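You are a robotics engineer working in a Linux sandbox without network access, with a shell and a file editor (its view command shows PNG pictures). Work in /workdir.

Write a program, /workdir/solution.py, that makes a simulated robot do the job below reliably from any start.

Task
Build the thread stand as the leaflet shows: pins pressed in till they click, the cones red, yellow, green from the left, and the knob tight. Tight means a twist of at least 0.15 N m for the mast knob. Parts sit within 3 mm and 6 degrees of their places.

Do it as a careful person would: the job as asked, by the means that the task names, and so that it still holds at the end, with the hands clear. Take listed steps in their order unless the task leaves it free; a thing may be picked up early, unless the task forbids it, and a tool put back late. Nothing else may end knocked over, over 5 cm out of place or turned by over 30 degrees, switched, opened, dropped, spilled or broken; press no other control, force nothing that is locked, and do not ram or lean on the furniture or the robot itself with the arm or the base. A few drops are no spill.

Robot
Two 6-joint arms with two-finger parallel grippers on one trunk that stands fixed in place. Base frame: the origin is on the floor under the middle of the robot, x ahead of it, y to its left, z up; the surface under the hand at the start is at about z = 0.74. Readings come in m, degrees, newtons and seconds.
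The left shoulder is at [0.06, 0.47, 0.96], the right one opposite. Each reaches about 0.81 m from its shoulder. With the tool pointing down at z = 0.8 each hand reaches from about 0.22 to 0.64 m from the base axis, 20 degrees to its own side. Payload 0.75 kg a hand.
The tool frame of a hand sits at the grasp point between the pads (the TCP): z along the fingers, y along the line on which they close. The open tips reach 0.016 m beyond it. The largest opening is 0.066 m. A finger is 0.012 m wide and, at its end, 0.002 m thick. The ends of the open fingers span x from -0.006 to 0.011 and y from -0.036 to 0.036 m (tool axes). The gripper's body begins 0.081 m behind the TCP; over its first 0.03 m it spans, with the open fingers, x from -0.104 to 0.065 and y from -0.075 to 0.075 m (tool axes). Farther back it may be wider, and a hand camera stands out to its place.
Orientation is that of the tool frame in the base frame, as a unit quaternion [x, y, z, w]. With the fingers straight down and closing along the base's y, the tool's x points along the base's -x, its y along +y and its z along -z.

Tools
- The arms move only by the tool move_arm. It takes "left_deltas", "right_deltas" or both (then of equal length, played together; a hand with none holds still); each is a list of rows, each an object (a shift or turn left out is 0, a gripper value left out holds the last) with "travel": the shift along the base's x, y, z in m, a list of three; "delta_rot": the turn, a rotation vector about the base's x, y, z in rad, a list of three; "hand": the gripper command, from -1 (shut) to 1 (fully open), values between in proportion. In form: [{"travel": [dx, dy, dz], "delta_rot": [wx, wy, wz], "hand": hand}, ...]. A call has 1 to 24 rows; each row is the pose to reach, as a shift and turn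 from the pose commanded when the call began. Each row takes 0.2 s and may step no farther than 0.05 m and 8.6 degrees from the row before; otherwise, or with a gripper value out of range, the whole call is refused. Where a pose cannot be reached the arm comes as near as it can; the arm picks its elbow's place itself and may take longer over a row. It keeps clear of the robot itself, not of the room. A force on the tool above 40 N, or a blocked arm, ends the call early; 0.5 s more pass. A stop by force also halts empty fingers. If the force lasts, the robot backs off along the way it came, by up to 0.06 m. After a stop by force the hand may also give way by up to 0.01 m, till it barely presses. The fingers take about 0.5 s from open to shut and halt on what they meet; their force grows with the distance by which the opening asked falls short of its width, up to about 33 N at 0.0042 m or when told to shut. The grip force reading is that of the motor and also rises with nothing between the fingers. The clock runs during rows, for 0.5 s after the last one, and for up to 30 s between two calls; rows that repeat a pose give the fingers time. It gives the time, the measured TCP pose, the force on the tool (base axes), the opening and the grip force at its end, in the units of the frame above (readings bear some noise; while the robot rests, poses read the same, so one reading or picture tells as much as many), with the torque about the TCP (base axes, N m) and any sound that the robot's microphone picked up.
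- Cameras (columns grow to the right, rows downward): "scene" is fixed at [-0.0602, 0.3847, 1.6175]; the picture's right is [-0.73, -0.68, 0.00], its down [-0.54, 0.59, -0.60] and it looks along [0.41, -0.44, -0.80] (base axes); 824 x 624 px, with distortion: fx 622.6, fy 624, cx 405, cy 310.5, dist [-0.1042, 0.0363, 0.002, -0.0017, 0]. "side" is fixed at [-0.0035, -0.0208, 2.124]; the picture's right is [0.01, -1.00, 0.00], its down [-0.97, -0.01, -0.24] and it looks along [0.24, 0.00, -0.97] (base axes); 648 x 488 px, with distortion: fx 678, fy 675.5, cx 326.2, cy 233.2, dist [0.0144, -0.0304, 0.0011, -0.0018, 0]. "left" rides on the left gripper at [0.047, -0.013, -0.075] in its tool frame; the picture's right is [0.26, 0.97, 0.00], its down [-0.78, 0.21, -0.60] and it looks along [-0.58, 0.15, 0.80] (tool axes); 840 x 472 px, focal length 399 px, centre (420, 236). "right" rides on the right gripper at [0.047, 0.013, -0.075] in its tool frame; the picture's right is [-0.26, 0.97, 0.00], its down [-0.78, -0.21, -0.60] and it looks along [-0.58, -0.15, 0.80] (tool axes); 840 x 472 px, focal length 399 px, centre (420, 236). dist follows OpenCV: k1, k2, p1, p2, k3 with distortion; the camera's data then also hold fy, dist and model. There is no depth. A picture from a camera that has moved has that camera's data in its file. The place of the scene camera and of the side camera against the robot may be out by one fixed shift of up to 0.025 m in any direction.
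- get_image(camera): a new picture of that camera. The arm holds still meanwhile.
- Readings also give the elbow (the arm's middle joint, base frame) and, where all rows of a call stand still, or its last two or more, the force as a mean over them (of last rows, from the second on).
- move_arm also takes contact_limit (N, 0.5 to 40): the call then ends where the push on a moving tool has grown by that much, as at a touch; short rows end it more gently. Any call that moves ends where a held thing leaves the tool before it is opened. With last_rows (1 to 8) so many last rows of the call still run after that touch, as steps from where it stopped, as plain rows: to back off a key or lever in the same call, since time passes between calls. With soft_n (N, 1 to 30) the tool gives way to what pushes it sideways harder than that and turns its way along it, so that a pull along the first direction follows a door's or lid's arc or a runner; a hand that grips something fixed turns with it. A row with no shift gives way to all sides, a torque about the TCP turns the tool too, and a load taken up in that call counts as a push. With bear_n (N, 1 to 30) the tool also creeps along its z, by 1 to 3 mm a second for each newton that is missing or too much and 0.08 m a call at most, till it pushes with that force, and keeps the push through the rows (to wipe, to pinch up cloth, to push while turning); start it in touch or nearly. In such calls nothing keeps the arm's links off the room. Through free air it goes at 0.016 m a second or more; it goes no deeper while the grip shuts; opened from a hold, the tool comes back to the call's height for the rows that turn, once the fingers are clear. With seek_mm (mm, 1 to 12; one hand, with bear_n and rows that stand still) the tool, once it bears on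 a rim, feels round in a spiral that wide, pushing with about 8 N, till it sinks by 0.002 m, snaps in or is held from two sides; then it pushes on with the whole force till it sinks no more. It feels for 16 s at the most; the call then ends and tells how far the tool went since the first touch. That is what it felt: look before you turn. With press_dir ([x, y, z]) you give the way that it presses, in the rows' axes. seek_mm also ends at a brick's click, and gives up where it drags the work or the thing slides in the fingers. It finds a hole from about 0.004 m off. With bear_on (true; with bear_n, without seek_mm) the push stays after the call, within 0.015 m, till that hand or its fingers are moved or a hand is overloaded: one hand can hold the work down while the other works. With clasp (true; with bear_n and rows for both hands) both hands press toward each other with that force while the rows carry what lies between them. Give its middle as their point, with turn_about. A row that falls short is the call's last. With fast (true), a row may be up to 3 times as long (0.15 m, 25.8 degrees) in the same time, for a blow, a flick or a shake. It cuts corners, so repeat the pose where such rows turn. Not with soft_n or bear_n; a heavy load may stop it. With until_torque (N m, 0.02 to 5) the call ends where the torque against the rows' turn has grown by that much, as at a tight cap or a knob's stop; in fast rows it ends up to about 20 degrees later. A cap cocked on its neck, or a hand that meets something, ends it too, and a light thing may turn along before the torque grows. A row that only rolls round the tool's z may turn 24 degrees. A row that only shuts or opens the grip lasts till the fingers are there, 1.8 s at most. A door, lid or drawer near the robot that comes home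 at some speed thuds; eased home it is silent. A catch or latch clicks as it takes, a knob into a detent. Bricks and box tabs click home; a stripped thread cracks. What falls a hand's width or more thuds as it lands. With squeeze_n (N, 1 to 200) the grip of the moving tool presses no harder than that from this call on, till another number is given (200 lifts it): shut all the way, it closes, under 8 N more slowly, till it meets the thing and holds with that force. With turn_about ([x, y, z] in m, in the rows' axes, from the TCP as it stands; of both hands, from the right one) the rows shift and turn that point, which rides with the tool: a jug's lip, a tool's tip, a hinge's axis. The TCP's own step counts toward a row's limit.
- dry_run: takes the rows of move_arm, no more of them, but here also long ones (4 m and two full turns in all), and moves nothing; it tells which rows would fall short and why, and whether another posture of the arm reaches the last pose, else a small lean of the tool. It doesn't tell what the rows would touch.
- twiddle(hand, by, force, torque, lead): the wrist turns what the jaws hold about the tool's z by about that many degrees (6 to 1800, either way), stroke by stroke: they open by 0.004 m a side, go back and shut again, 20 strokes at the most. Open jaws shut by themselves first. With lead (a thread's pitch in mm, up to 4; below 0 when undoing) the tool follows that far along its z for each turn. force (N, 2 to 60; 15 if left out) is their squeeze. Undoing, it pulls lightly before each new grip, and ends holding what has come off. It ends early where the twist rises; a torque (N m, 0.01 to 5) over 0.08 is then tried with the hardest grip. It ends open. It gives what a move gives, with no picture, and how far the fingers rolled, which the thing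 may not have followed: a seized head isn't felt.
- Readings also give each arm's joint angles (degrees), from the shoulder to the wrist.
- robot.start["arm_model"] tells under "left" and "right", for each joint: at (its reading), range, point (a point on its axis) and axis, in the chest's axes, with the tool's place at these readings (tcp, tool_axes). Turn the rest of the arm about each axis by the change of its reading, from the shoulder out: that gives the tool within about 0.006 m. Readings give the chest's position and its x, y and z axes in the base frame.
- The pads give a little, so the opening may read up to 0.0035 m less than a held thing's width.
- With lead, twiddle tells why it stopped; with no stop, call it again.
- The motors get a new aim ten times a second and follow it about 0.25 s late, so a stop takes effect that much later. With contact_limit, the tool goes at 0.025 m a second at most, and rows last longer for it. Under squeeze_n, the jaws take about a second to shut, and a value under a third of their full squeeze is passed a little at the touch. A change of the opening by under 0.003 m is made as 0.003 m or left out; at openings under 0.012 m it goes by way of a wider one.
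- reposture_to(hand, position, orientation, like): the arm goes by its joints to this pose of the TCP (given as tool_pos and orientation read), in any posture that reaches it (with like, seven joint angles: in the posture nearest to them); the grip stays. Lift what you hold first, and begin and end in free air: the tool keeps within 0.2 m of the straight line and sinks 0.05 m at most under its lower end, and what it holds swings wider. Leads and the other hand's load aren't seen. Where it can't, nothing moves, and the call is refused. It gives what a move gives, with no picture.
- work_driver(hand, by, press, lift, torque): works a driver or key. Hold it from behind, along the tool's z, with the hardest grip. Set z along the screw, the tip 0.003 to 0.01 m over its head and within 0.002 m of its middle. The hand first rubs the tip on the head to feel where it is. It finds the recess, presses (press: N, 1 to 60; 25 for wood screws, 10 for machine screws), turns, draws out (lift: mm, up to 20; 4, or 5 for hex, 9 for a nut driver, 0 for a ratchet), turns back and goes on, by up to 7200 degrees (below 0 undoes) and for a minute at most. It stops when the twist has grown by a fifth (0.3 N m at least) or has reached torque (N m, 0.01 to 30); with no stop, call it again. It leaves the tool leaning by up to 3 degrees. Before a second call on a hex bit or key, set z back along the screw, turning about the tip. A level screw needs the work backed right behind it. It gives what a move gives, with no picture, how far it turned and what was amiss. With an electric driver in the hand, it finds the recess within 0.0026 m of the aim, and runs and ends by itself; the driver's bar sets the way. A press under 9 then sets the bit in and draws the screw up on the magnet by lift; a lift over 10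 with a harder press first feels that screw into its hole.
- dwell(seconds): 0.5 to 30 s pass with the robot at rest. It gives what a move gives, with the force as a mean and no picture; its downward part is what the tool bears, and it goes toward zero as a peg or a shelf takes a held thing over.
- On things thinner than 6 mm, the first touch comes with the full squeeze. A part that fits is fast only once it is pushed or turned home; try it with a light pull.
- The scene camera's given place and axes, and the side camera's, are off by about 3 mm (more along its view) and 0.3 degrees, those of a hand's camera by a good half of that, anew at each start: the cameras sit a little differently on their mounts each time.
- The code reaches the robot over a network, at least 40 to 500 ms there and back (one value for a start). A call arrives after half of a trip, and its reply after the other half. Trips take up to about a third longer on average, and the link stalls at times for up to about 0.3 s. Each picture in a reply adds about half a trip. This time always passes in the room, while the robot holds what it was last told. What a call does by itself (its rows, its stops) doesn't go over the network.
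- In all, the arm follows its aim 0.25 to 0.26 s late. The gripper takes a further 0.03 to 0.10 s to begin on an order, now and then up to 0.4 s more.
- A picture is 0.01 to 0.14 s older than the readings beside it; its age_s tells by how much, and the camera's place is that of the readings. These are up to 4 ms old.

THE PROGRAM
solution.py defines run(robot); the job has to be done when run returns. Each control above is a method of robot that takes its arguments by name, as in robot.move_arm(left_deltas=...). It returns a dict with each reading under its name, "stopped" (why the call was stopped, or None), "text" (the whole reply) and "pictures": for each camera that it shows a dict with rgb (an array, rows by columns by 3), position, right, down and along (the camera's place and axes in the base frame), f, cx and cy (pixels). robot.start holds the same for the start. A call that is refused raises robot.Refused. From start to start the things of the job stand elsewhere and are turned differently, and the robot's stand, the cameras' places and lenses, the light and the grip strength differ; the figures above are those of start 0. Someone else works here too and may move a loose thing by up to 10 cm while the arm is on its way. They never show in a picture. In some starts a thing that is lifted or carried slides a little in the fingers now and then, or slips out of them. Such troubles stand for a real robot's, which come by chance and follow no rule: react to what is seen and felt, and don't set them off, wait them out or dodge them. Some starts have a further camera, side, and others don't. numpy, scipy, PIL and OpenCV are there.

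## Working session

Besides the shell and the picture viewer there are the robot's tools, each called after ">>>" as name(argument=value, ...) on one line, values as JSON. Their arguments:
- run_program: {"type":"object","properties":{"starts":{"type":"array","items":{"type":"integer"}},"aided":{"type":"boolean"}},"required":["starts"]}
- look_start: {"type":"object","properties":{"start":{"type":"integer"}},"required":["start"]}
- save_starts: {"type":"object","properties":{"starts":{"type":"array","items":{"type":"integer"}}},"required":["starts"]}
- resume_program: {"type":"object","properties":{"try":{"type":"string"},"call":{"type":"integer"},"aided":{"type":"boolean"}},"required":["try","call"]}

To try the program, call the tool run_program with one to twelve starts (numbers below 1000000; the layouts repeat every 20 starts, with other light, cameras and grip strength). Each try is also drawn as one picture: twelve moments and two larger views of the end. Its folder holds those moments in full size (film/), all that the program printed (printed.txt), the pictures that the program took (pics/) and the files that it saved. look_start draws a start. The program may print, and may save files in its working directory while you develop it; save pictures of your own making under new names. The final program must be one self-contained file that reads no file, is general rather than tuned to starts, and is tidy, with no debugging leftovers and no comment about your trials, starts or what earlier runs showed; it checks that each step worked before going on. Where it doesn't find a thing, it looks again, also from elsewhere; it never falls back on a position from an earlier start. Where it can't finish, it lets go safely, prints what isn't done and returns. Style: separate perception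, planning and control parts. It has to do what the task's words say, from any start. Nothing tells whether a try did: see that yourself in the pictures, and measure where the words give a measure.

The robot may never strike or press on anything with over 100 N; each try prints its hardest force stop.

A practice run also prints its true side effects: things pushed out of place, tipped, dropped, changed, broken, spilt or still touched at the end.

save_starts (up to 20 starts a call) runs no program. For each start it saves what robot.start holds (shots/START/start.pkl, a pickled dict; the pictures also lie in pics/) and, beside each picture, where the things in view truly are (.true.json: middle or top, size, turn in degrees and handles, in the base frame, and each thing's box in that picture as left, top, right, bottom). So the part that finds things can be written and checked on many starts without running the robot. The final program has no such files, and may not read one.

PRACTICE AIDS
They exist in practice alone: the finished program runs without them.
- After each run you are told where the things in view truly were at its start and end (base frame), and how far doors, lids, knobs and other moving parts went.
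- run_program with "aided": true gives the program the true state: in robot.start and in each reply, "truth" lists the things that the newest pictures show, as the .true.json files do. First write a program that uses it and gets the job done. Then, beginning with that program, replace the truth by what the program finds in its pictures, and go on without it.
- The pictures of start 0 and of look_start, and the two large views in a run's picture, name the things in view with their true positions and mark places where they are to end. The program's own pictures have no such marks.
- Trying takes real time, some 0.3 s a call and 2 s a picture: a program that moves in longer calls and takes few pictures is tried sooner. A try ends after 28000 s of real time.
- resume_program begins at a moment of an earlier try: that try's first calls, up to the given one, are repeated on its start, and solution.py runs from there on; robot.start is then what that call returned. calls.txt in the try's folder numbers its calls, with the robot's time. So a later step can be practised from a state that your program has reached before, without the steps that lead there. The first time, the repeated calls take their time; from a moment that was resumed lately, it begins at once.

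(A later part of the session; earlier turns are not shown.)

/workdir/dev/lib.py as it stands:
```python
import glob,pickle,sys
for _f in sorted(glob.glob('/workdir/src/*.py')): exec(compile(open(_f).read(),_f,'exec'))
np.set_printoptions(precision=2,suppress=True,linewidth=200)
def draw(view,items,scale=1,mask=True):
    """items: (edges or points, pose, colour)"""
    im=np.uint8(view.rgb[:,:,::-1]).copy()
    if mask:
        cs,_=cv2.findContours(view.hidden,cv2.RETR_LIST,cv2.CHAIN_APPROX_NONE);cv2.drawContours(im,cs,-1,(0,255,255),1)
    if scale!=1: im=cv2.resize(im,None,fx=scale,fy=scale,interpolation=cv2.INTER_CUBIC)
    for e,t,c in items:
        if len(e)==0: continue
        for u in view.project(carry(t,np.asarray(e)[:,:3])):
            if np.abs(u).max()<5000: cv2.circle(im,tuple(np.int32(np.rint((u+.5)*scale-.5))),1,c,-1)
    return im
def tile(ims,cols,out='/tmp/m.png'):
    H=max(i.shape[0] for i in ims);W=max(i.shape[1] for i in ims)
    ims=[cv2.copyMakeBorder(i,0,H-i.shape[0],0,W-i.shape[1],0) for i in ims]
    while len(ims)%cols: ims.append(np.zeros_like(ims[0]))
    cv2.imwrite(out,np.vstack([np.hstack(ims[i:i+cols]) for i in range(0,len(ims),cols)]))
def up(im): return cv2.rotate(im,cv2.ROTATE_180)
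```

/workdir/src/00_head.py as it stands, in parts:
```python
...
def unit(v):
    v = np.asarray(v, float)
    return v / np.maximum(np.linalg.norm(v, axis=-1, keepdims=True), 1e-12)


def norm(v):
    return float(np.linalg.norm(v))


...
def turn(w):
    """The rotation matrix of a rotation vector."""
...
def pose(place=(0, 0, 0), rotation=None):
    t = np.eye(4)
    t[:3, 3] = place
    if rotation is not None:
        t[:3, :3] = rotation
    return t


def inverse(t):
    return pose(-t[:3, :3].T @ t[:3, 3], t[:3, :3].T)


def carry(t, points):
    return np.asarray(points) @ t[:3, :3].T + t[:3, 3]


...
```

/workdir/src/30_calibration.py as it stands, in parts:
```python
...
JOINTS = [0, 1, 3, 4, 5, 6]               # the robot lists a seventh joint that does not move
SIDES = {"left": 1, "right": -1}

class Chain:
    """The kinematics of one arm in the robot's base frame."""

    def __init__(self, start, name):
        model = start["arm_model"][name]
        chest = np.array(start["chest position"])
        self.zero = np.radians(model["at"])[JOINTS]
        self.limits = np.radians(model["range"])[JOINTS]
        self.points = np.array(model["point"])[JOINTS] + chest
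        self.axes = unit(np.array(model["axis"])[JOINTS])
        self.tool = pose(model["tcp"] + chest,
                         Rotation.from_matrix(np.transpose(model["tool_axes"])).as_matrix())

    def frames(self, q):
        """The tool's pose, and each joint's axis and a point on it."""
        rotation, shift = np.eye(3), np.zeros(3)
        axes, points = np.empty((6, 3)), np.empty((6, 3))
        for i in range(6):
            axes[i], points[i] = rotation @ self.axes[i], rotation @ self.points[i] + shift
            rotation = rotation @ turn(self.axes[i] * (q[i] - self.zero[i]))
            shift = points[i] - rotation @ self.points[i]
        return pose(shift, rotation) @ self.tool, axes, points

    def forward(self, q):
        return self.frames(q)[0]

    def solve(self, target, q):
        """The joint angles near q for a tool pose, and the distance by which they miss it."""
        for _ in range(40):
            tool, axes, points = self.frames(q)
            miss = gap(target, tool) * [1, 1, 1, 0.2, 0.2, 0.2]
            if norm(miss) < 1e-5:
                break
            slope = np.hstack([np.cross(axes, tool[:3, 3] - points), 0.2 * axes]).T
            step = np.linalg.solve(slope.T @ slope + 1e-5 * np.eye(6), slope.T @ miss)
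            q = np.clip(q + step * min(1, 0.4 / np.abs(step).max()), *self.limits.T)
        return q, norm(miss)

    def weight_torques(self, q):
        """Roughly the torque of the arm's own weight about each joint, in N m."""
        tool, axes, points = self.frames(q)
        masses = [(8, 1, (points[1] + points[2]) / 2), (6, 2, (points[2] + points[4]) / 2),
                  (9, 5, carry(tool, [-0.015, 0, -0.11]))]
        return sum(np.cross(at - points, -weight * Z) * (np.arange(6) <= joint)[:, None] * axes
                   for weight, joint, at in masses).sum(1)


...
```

View /tmp/a.png

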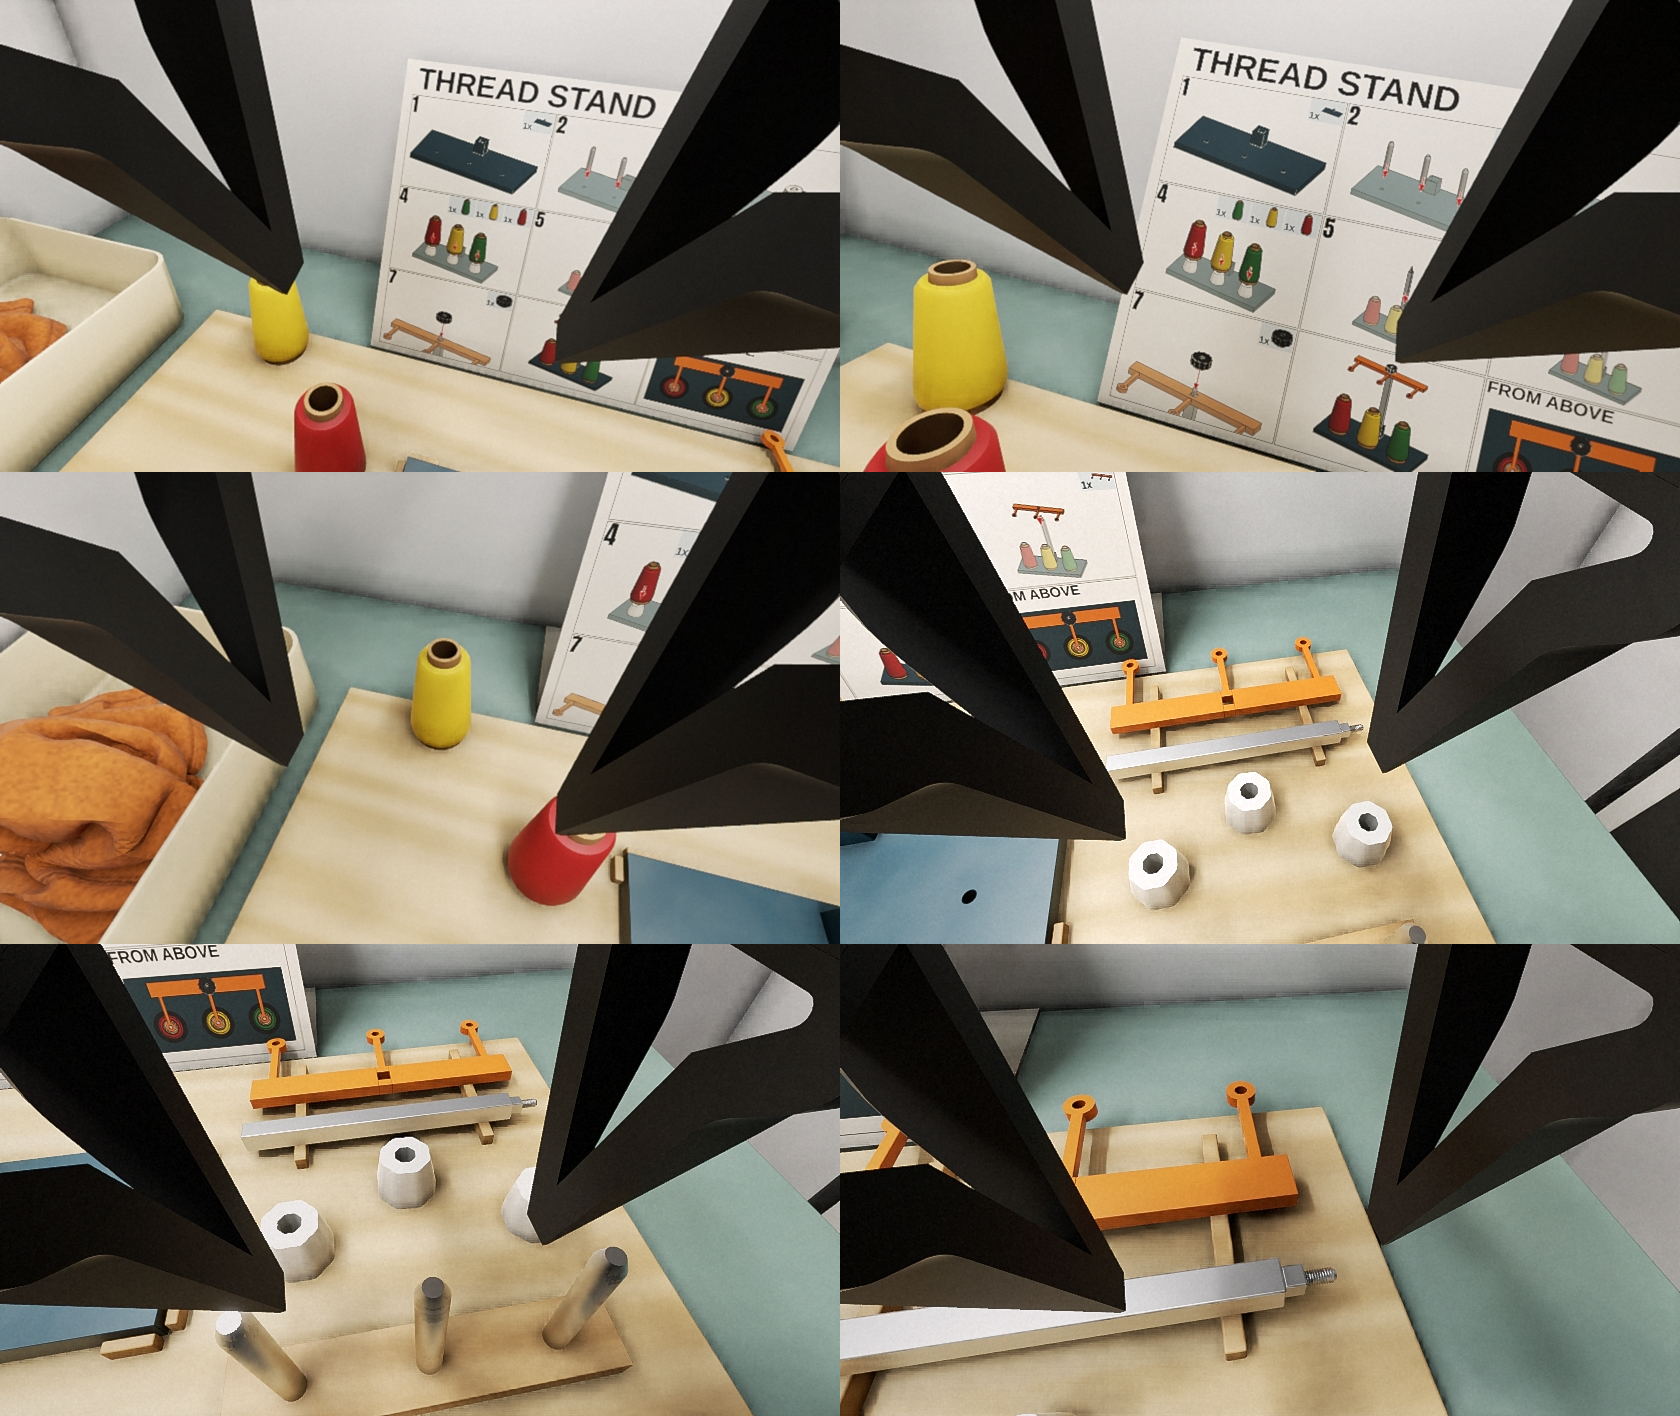

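View /tmp/b.png

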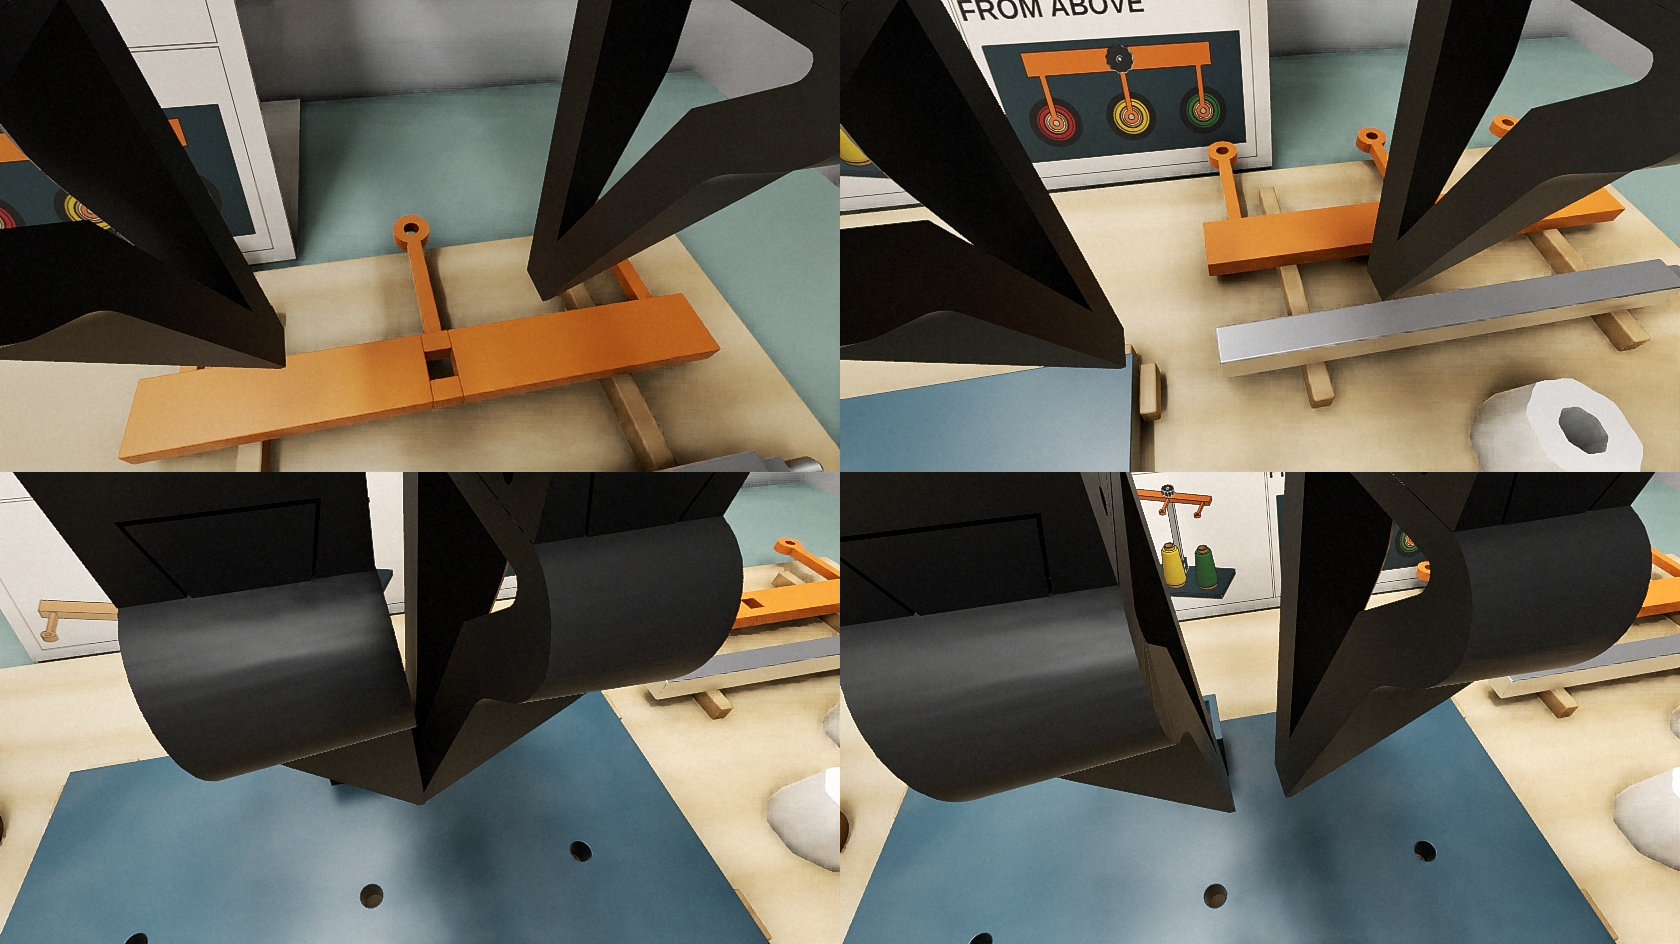

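```bash
cd /workdir; cat dev/fr0.py; python3 - <<'E'
exec(open('dev/lib.py').read())
start,log,mv=pickle.load(open('runs/006_start0/log.pkl','rb'))
print(mv[10][3]['text'])
print({k:v for k,v in mv[10][3].items() if k!='text'})
for h in SIDES:
    ch=Chain(start,h); print(ch.limits.T/DEG)
    D=[];T=[];G=[];E=[]
    for hh,tag,Tc,r in mv:
        if hh!=h: continue
        q=np.radians(r[h+'_joint angles'])[JOINTS]
        qc,e=ch.solve(Tc,q)
        tool,ax,pt=ch.frames(q)
        J=np.hstack([np.cross(ax,tool[:3,3]-pt),ax])
        tau=J@np.r_[r[h+'_wrist_force'],r[h+'_wrist_torque']]
        D.append(qc-q);T.append(tau);G.append(ch.weight_torques(q));E.append(gap(pose(r[h+'_tool_pos'],Rotation.from_quat(r[h+'_orientation']).as_matrix()),tool))
    D=np.array(D);T=np.array(T);G=np.array(G);E=np.array(E)
    print('fk resid mean',E.mean(0)*1000,'sd',E.std(0)*1000)
    for j in range(6):
        A=np.c_[D[:,j],np.ones(len(D)),G[:,j]]
        c=np.linalg.lstsq(A,T[:,j],rcond=None)[0]
        print(h,j,c,'res',(A@c-T[:,j]).std(),'tau sd',T[:,j].std(),'d range',np.percentile(D[:,j],[5,95])/DEG,'G',G[:,j].min(),G[:,j].max())
E
```

```text
import sys; sys.path.insert(0,'/workdir/dev')
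from kin0 import *
import pickle,cv2
np.set_printoptions(precision=2,suppress=True,linewidth=200)
start,log,mv=pickle.load(open(sys.argv[1]+'/log.pkl','rb'))
img=np.full((4*220,6*260,3),255,np.uint8);row=0
for h in('left','right'):
    ch=Chain(start,h)
    L=[m for m in mv if m[0]==h and m[1] in('ramp','dwell')]
    for part in(L[:len(L)//2],L[len(L)//2:]):
        Q=np.degrees([ch.ik(rpose(m[3],h),rq(m[3],h))[0] for m in part]);C=np.degrees([ch.ik(m[2],rq(m[3],h))[0] for m in part])
        Qr=np.degrees([rq(m[3],h) for m in part])
        print(h,'q',Q[0],'ik-vs-read sd',(Q-Qr).std(0))
        print('  up',(C-Q)[5:9].mean(0),'down',(C-Q)[18:25].mean(0),'half',((C-Q)[5:9].mean(0)-(C-Q)[18:25].mean(0))/2,'dwell',Qr[9]-Qr[8])
        print('  F up',np.mean([m[3][h+'_wrist_force'] for m in part[5:9]],0),'F down',np.mean([m[3][h+'_wrist_force'] for m in part[18:25]],0))
        for j in range(6):
            x=(C[:,j]-C[0,j])*50+130+260*j;y=110+220*row-(Qr[:,j]-C[0,j])*40
            cv2.line(img,(260*j+30,220*row+190),(260*j+230,220*row+30),(200,200,200))
            cv2.polylines(img,[np.int32(np.c_[x,y])],False,(255,0,0))
            for a in zip(x,y): cv2.circle(img,tuple(np.int32(a)),2,(0,0,255),-1)
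        row+=1
cv2.imwrite('/tmp/m.png',img)
for c,p,r in log[:12]:
    F=rpose(r,c);T=pose(np.array([p['right'],p['down'],p['along']]).T,p['position']);M=np.linalg.inv(F)@T
    print(c,r[c+'_width'],r[c+'_gripper_force'],M[:3,3]*1000,np.degrees(logm(M[:3,:3])))
time_s: 22.1
left_tool_pos: [0.33, 0.043, 0.9243]
left_orientation: [0.004, 1.0, 0.004, -0.003]
left_wrist_force: [-6.6, 10.2, -2.3]
left_wrist_torque: [-0.16, -0.18, -0.01]
left_width: 0.066
left_gripper_force: 0.0
left_joint angles: [57.7, 32.8, 0.0, 67.9, 0.0, 79.9, 57.2]
left_elbow: [0.1739, 0.2899, 1.1801]
right_tool_pos: [0.3002, -0.3785, 1.08]
right_orientation: [-0.001, 1.0, -0.002, -0.008]
right_wrist_force: [3.0, 0.8, 0.2]
right_wrist_torque: [0.1, -0.11, 0.0]
right_width: 0.066
right_gripper_force: 0.1
right_joint angles: [20.7, -18.6, 0.0, 105.5, 0.2, 94.1, 20.6]
right_elbow: [0.023, -0.484, 1.263]
left joints allow a turn about the tool's z of: [230.0, -110.0]
chest position: [0.0001, 0.0001, 0.9601]
chest axes: [[1.0, 0.0, 0.0], [0.0, 1.0, 0.0], [0.0, 0.0, 1.0]]
{'stopped': None, 'time_s': 22.1, 'left_tool_pos': [0.33, 0.043, 0.9243], 'left_orientation': [0.004, 1.0, 0.004, -0.003], 'left_wrist_force': [-6.6, 10.2, -2.3], 'left_wrist_torque': [-0.16, -0.18, -0.01], 'left_width': 0.066, 'left_gripper_force': 0.0, 'left_joint angles': [57.7, 32.8, 0.0, 67.9, 0.0, 79.9, 57.2], 'left_elbow': [0.1739, 0.2899, 1.1801], 'right_tool_pos': [0.3002, -0.3785, 1.08], 'right_orientation': [-0.001, 1.0, -0.002, -0.008], 'right_wrist_force': [3.0, 0.8, 0.2], 'right_wrist_torque': [0.1, -0.11, 0.0], 'right_width': 0.066, 'right_gripper_force': 0.1, 'right_joint angles': [20.7, -18.6, 0.0, 105.5, 0.2, 94.1, 20.6], 'right_elbow': [0.023, -0.484, 1.263], "left joints allow a turn about the tool's z of": [230.0, -110.0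], 'chest position': [0.0001, 0.0001, 0.9601], 'chest axes': [[1.0, 0.0, 0.0], [0.0, 1.0, 0.0], [0.0, 0.0, 1.0]]}
[[-175. -104.    2. -175. -105. -175.]
 [ 175.   70.  178.  175.  126.  175.]]
fk resid mean [-0.12 -0.15 -0.12 -0.07  0.19  0.  ] sd [0.2  0.22 0.27 1.09 0.97 1.04]
left 0 [-10.22   0.05   0.  ] res 0.20078061866310445 tau sd 0.20340881480047085 d range [-0.21  0.39] G 0.0 0.0
left 1 [-61.22   0.63  -0.11] res 0.7517685621349716 tau sd 1.0049553475391915 d range [-1.68  0.59] G 2.925803143599372 7.761905323147493
left 2 [-107.45   -8.3     2.93] res 1.187267835601205 tau sd 1.3980682714427735 d range [0.54 1.74] G 3.3105489848595164 3.854123751837394
left 3 [-14.88  -0.02  -0.01] res 0.13576488376563883 tau sd 0.14640362277808774 d range [-0.52  0.14] G 0.04411803300021988 0.13246236045140952
left 4 [-1.34 -0.3   1.04] res 0.9031307554723612 tau sd 0.9073440881569728 d range [-2.37 -1.2 ] G -0.012764727348238518 0.3093194412718135
left 5 [-4.88  0.04  2.69] res 0.02528586786649608 tau sd 0.029591947096747822 d range [0.04 0.73] G -0.00935971933123404 0.003344765659400482
[[-175. -104.    2. -175. -105. -175.]
 [ 175.   70.  178.  175.  126.  175.]]
fk resid mean [-0.07 -0.07 -0.07  0.25 -0.11  0.04] sd [0.22 0.24 0.24 0.86 1.19 1.01]
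right 0 [-21.59   0.     0.  ] res 0.226063451572446 tau sd 0.23569755131890469 d range [-0.25  0.32] G 0.0 0.0
right 1 [-102.43    0.31   -0.19] res 0.7331944187305214 tau sd 1.2452200816658423 d range [-1.87  0.2 ] G 2.9761933611268137 7.745209983673181
right 2 [-153.17   -7.21    2.27] res 1.3237636873755005 tau sd 1.639271313134482 d range [-0.36  0.72] G 3.2807349586112267 3.8591234081559516
right 3 [-29.71   0.02  -0.35] res 0.12988860862693744 tau sd 0.15944516319720087 d range [-0.36  0.19] G 0.041294842011377786 0.13312690608065703
right 4 [-71.49  -1.13  -0.13] res 0.8529445587139097 tau sd 0.9171405597079686 d range [-1.34 -0.43] G -0.014759883532899289 0.3049549408839321
right 5 [-5.19  0.03  1.18] res 0.036168386399882055 tau sd 0.04087304411137105 d range [-0.12  0.56] G -0.009552188998450561 0.0026649877409345647
```

```bash
cd /workdir; python3 - <<'E'
exec(open('dev/lib.py').read())
import json
for s in range(20):
    st=pickle.load(open(f'shots/{s}/start.pkl','rb'))
    T={}
    for f in glob.glob(f'shots/{s}/pics/*.true.json'):
        j=json.load(open(f))
        for t in (j if isinstance(j,list) else j['things']): T[(t['name'],tuple(t['centre']))]=t
    b=np.array([k[1] for k in T if k[0]=='stand base'][0]);b[2]=.749
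    o=[(k[0],np.round((np.array(k[1])-b)*1000).astype(int).tolist(),t['size'],t['yaw']) for k,t in T.items() if k[0] not in('stand base','cone holder','serger cone','spool pin','square mast','thread guide','mast knob','cone stand board')]
    print(s,b[:2],st['left_tool_pos'],st['right_tool_pos'],o if s<3 else [(x[0][-7:],x[1]) for x in o])
ch=Chain(st,'left');t,a,p=ch.frames(np.zeros(6));print(t,a,p,sep='\n')
np.set_printoptions(precision=4);print(p-p[0],t[:3,3]-p[0])
E
```

```text
0 [ 0.37 -0.02] [0.3511, 0.0181, 0.9613] [0.3287, -0.3087, 1.0769] [('thread stand leaflet', [253, 0, 134], [0.42, 0.145, 0.287], -90.0)]
1 [0.37 0.03] [0.3359, 0.1076, 1.0033] [0.3148, -0.1599, 1.0792] [('thread stand leaflet', [253, 0, 134], [0.42, 0.145, 0.287], -90.0)]
2 [0.42 0.08] [0.365, 0.2019, 0.9873] [0.3245, -0.1388, 1.0613] [('thread stand leaflet', [253, 0, 134], [0.42, 0.145, 0.287], -90.0)]
3 [0.37 0.03] [0.2709, 0.1006, 1.0681] [0.3458, -0.2336, 1.0108] [('leaflet', [253, 2, 134])]
4 [0.42 0.08] [0.3335, 0.1144, 1.0464] [0.3374, -0.1009, 1.0427] [('leaflet', [253, 0, 134])]
5 [0.37 0.03] [0.2782, 0.0772, 1.0708] [0.3407, -0.2419, 1.0761] [('leaflet', [253, 0, 134])]
6 [0.42 0.08] [0.3232, 0.1416, 1.0388] [0.3234, -0.1415, 1.0572] [('leaflet', [253, 0, 134])]
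7 [0.37 0.03] [0.2761, 0.0844, 1.0646] [0.3165, -0.157, 1.0727] [('leaflet', [255, 11, 134])]
8 [0.37 0.03] [0.346, 0.0637, 0.9628] [0.3438, -0.2369, 1.0277] [('leaflet', [253, 0, 134])]
9 [0.42 0.08] [0.3264, 0.1342, 1.0465] [0.2737, -0.0921, 1.0656] [('leaflet', [253, 0, 134])]
10 [ 0.42 -0.02] [0.3407, 0.0906, 0.9936] [0.3576, -0.2142, 1.0447] [('leaflet', [253, 0, 134])]
11 [0.37 0.08] [0.3317, 0.1205, 1.0277] [0.315, -0.1592, 1.0447] [('leaflet', [253, 0, 134])]
12 [0.37 0.03] [0.3418, 0.085, 1.0098] [0.3565, -0.2167, 1.0077] [('leaflet', [253, 0, 134])]
13 [ 0.42 -0.02] [0.3476, 0.0553, 0.9623] [0.4134, -0.3235, 1.0558] [('leaflet', [253, 0, 134])]
14 [0.37 0.08] [0.2759, 0.0854, 1.0719] [0.3326, -0.116, 0.9913] [('leaflet', [253, 0, 134])]
15 [0.37 0.08] [0.2655, 0.114, 1.0737] [0.3656, -0.2014, 1.0389] [('leaflet', [253, 0, 134])]
16 [0.37 0.03] [0.3377, 0.1006, 1.0115] [0.3557, -0.2177, 1.0131] [('leaflet', [253, 0, 134])]
17 [0.37 0.03] [0.3459, 0.0648, 1.0034] [0.3404, -0.2424, 1.0933] [('leaflet', [253, 0, 134])]
18 [0.37 0.08] [0.3135, 0.1629, 1.0441] [0.2719, -0.0952, 1.0598] [('leaflet', [253, 0, 134])]
19 [0.37 0.03] [0.3478, 0.0569, 1.0227] [0.3655, -0.3069, 1.0301] [('leaflet', [255, -1, 134])]
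[[ 1.    0.   -0.    0.12]
 [-0.    1.   -0.    0.47]
 [ 0.    0.    1.    1.76]
 [ 0.    0.    0.    1.  ]]
[[ 0.  0. -1.]
 [-0.  1.  0.]
 [-0.  1.  0.]
 [-0. -0. -1.]
 [-0.  1. -0.]
 [-0. -0. -1.]]
[[0.06 0.47 0.91]
 [0.06 0.47 0.96]
 [0.12 0.47 1.26]
 [0.12 0.47 1.46]
 [0.12 0.47 1.56]
 [0.12 0.47 1.66]]
[[ 0.      0.      0.    ]
 [ 0.      0.      0.0481]
 [ 0.0595  0.      0.3481]
 [ 0.0596  0.      0.5481]
 [ 0.0596  0.0001  0.6481]
 [ 0.0596 -0.      0.7528]] [ 0.0595 -0.      0.8478]
```

```bash
cd /workdir; python3 - <<'E'
import re
s=open('src/30_calibration.py').read()
a=s.index('class Chain:');b=s.index('    def weight_torques')
s=s[:a]+'''class Chain:
    """The kinematics of one arm in the robot's base frame; at zero angles it points straight up."""

    def __init__(self, start, name):
        model = start["arm_model"][name]
        chest = np.array(start["chest position"])
        self.points = np.array(model["point"])[JOINTS] + chest
        self.axes = unit(np.array(model["axis"])[JOINTS])
        self.tool = pose(model["tcp"] + chest,
                         Rotation.from_matrix(np.transpose(model["tool_axes"])).as_matrix())
        self.tool, self.axes, self.points = self.frames(-np.radians(model["at"])[JOINTS])

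    def frames(self, q):
        """The tool's pose, and each joint's axis and a point on it."""
        rotation, shift = np.eye(3), np.zeros(3)
        axes, points = np.empty((6, 3)), np.empty((6, 3))
        for i in range(6):
            axes[i], points[i] = rotation @ self.axes[i], rotation @ self.points[i] + shift
            rotation = rotation @ turn(self.axes[i] * q[i])
            shift = points[i] - rotation @ self.points[i]
        return pose(shift, rotation) @ self.tool, axes, points

    def forward(self, q):
        return self.frames(q)[0]

    def slope(self, q, point=(0, 0, 0)):
        """The twist of a point on the tool for a unit turn of each joint, in columns."""
        tool, axes, points = self.frames(q)
        return np.hstack([np.cross(axes, carry(tool, point) - points), axes]).T

    def solve(self, target):
        """The joint angles for a tool pose, with the elbow up and the wrist bent down, or None."""
        shoulder, elbow, wrist = self.points[[1, 2, 4]]
        moved = target @ inverse(self.tool)
        reach = carry(moved, wrist) - shoulder
        upper, fore = norm(elbow - shoulder), norm(wrist - elbow)
        cosine = (reach @ reach - upper ** 2 - fore ** 2) / (2 * upper * fore)
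        if abs(cosine) >= 1:
            return None
        bend, crook = np.arccos(cosine), np.arctan2(*(elbow - shoulder)[[0, 2]])
        bearing = np.arctan2(reach[1], reach[0])
        pitch = np.arctan2(norm(reach[:2]), reach[2]) - np.arctan2(fore * np.sin(bend), upper + fore * cosine)
        r = turn(-Y * (pitch + bend)) @ turn(-Z * bearing) @ moved[:3, :3]
        q = [bearing, pitch - crook, bend + crook, np.arctan2(r[1, 2], r[0, 2]),
             np.arccos(np.clip(r[2, 2], -1, 1)), np.arctan2(r[2, 1], -r[2, 0])]
        return q * np.sign(self.axes.sum(1))

'''+s[b:]
open('src/30_calibration.py','w').write(s)
E
python3 - <<'E'
exec(open('/workdir/dev/lib.py').read())
import time
st=pickle.load(open('/workdir/shots/3/start.pkl','rb'));rng=np.random.default_rng(0)
for n in SIDES:
    ch=Chain(st,n);E=[];t0=time.time()
    for i in range(200):
        q=np.radians([30,20,70,0,70,0]+rng.uniform(-1,1,6)*[50,30,30,80,40,170])
        E.append((ch.solve(ch.forward(q))-q)/DEG)
    print(np.abs(E).max(0),(time.time()-t0)/200)
    print(gap(ch.forward(np.radians(st[n+'_joint angles'])[JOINTS]),pose(st[n+'_tool_pos'],Rotation.from_quat(st[n+'_orientation']).as_matrix()))*1000)
E
```

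```text
[0.02 0.   0.03 0.03 0.02 0.04] 0.000336078405380249
[-0.15 -0.06 -0.11 -0.4  -0.93 -0.5 ]
[0.03 0.03 0.07 0.05 0.05 0.05] 0.00040383338928222655
[0.09 0.18 0.06 0.51 0.98 0.37]
```

```bash
cd /workdir; python3 - <<'E'
s=open('src/30_calibration.py').read()
s=s.replace('''        self.tool, self.axes, self.points = self.frames(-np.radians(model["at"])[JOINTS])
''','''        tool, axes, points = self.frames(-np.radians(model["at"])[JOINTS])
        points[:, 1], points[3:, 0] = points[0, 1], points[2, 0]          # takes out the rounding
        self.axes, self.points = np.round(axes), points
        self.tool = pose([*points[5, :2], tool[2, 3]], np.round(tool[:3, :3]))
''')
open('src/30_calibration.py','w').write(s)
E
python3 - <<'E'
exec(open('/workdir/dev/lib.py').read())
import time
rng=np.random.default_rng(0)
for s in (3,4,5):
  st=pickle.load(open(f'/workdir/shots/{s}/start.pkl','rb'))
  for n in SIDES:
    ch=Chain(st,n);E=[];t0=time.time()
    for i in range(200):
        q=np.radians([30,20,70,0,70,0]+rng.uniform(-1,1,6)*[50,30,30,80,40,170])
        E.append((ch.solve(ch.forward(q))-q)/DEG)
    print(np.abs(E).max(0),ch.points[2]*1000,ch.points[4]*1000,ch.tool[:3,3]*1000,gap(ch.forward(np.radians(st[n+'_joint angles'])[JOINTS]),pose(st[n+'_tool_pos'],Rotation.from_quat(st[n+'_orientation']).as_matrix()))*1000)
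print(st['arm_model']['left'])
E
```

```text
[0. 0. 0. 0. 0. 0.] [ 119.61  469.9  1259.97] [ 119.61  469.9  1560.01] [ 119.61  469.9  1759.83] [-0.16  0.01 -0.17 -0.38 -0.17 -1.24]
[0. 0. 0. 0. 0. 0.] [ 119.63 -470.1  1260.01] [ 119.63 -470.1  1560.03] [ 119.63 -470.1  1759.75] [-0.06  0.25  0.07  0.46  1.88  1.23]
[0. 0. 0. 0. 0. 0.] [ 119.55  470.1  1260.09] [ 119.55  470.1  1560.09] [ 119.55  470.1  1759.82] [ 0.22  0.27  0.25 -0.95  0.54  0.52]
[0. 0. 0. 0. 0. 0.] [ 119.59 -469.9  1260.12] [ 119.59 -469.9  1560.07] [ 119.59 -469.9  1759.79] [0.27 0.25 0.05 0.41 2.08 1.31]
[0. 0. 0. 0. 0. 0.] [ 119.6   470.1  1260.13] [ 119.6   470.1  1560.08] [ 119.6  470.1 1759.9] [ 0.12  0.66  0.14  1.71 -0.34  0.5 ]
[0. 0. 0. 0. 0. 0.] [ 119.57 -469.9  1260.05] [ 119.57 -469.9  1560.02] [ 119.57 -469.9  1759.84] [ 0.2  -0.17 -0.3  -1.24  3.11  1.62]
{'at': [60.91, 19.4, 0.0, 61.49, 0.03, 99.97, 60.69], 'range': [[-175.0, 175.0], [-104.0, 70.0], [0.0, 0.0], [2.0, 178.0], [-175.0, 175.0], [-105.0, 126.0], [-175.0, 175.0]], 'point': [[0.06, 0.47, -0.0481], [0.06, 0.47, 0.0], [0.06, 0.47, 0.0], [0.1358, 0.3338, 0.2632], [0.2318, 0.1613, 0.2948], [0.2798, 0.075, 0.3107], [0.279, 0.0763, 0.2059]], 'axis': [[0.0, 0.0, -1.0], [0.8738, 0.4862, 0.0], [0.0, 0.0, 0.0], [0.8738, 0.4862, 0.0], [-0.4801, 0.8628, -0.1583], [0.8739, 0.4861, -0.0006], [0.0079, -0.013, 0.9999]], 'slides': [False, False, False, False, False, False, False], 'tcp': [0.2783, 0.0776, 0.1109], 'tool_axes': [[-1.0, 0.0031, 0.0071], [0.0032, 0.9999, 0.013], [-0.0071, 0.013, -0.9999]]}
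```

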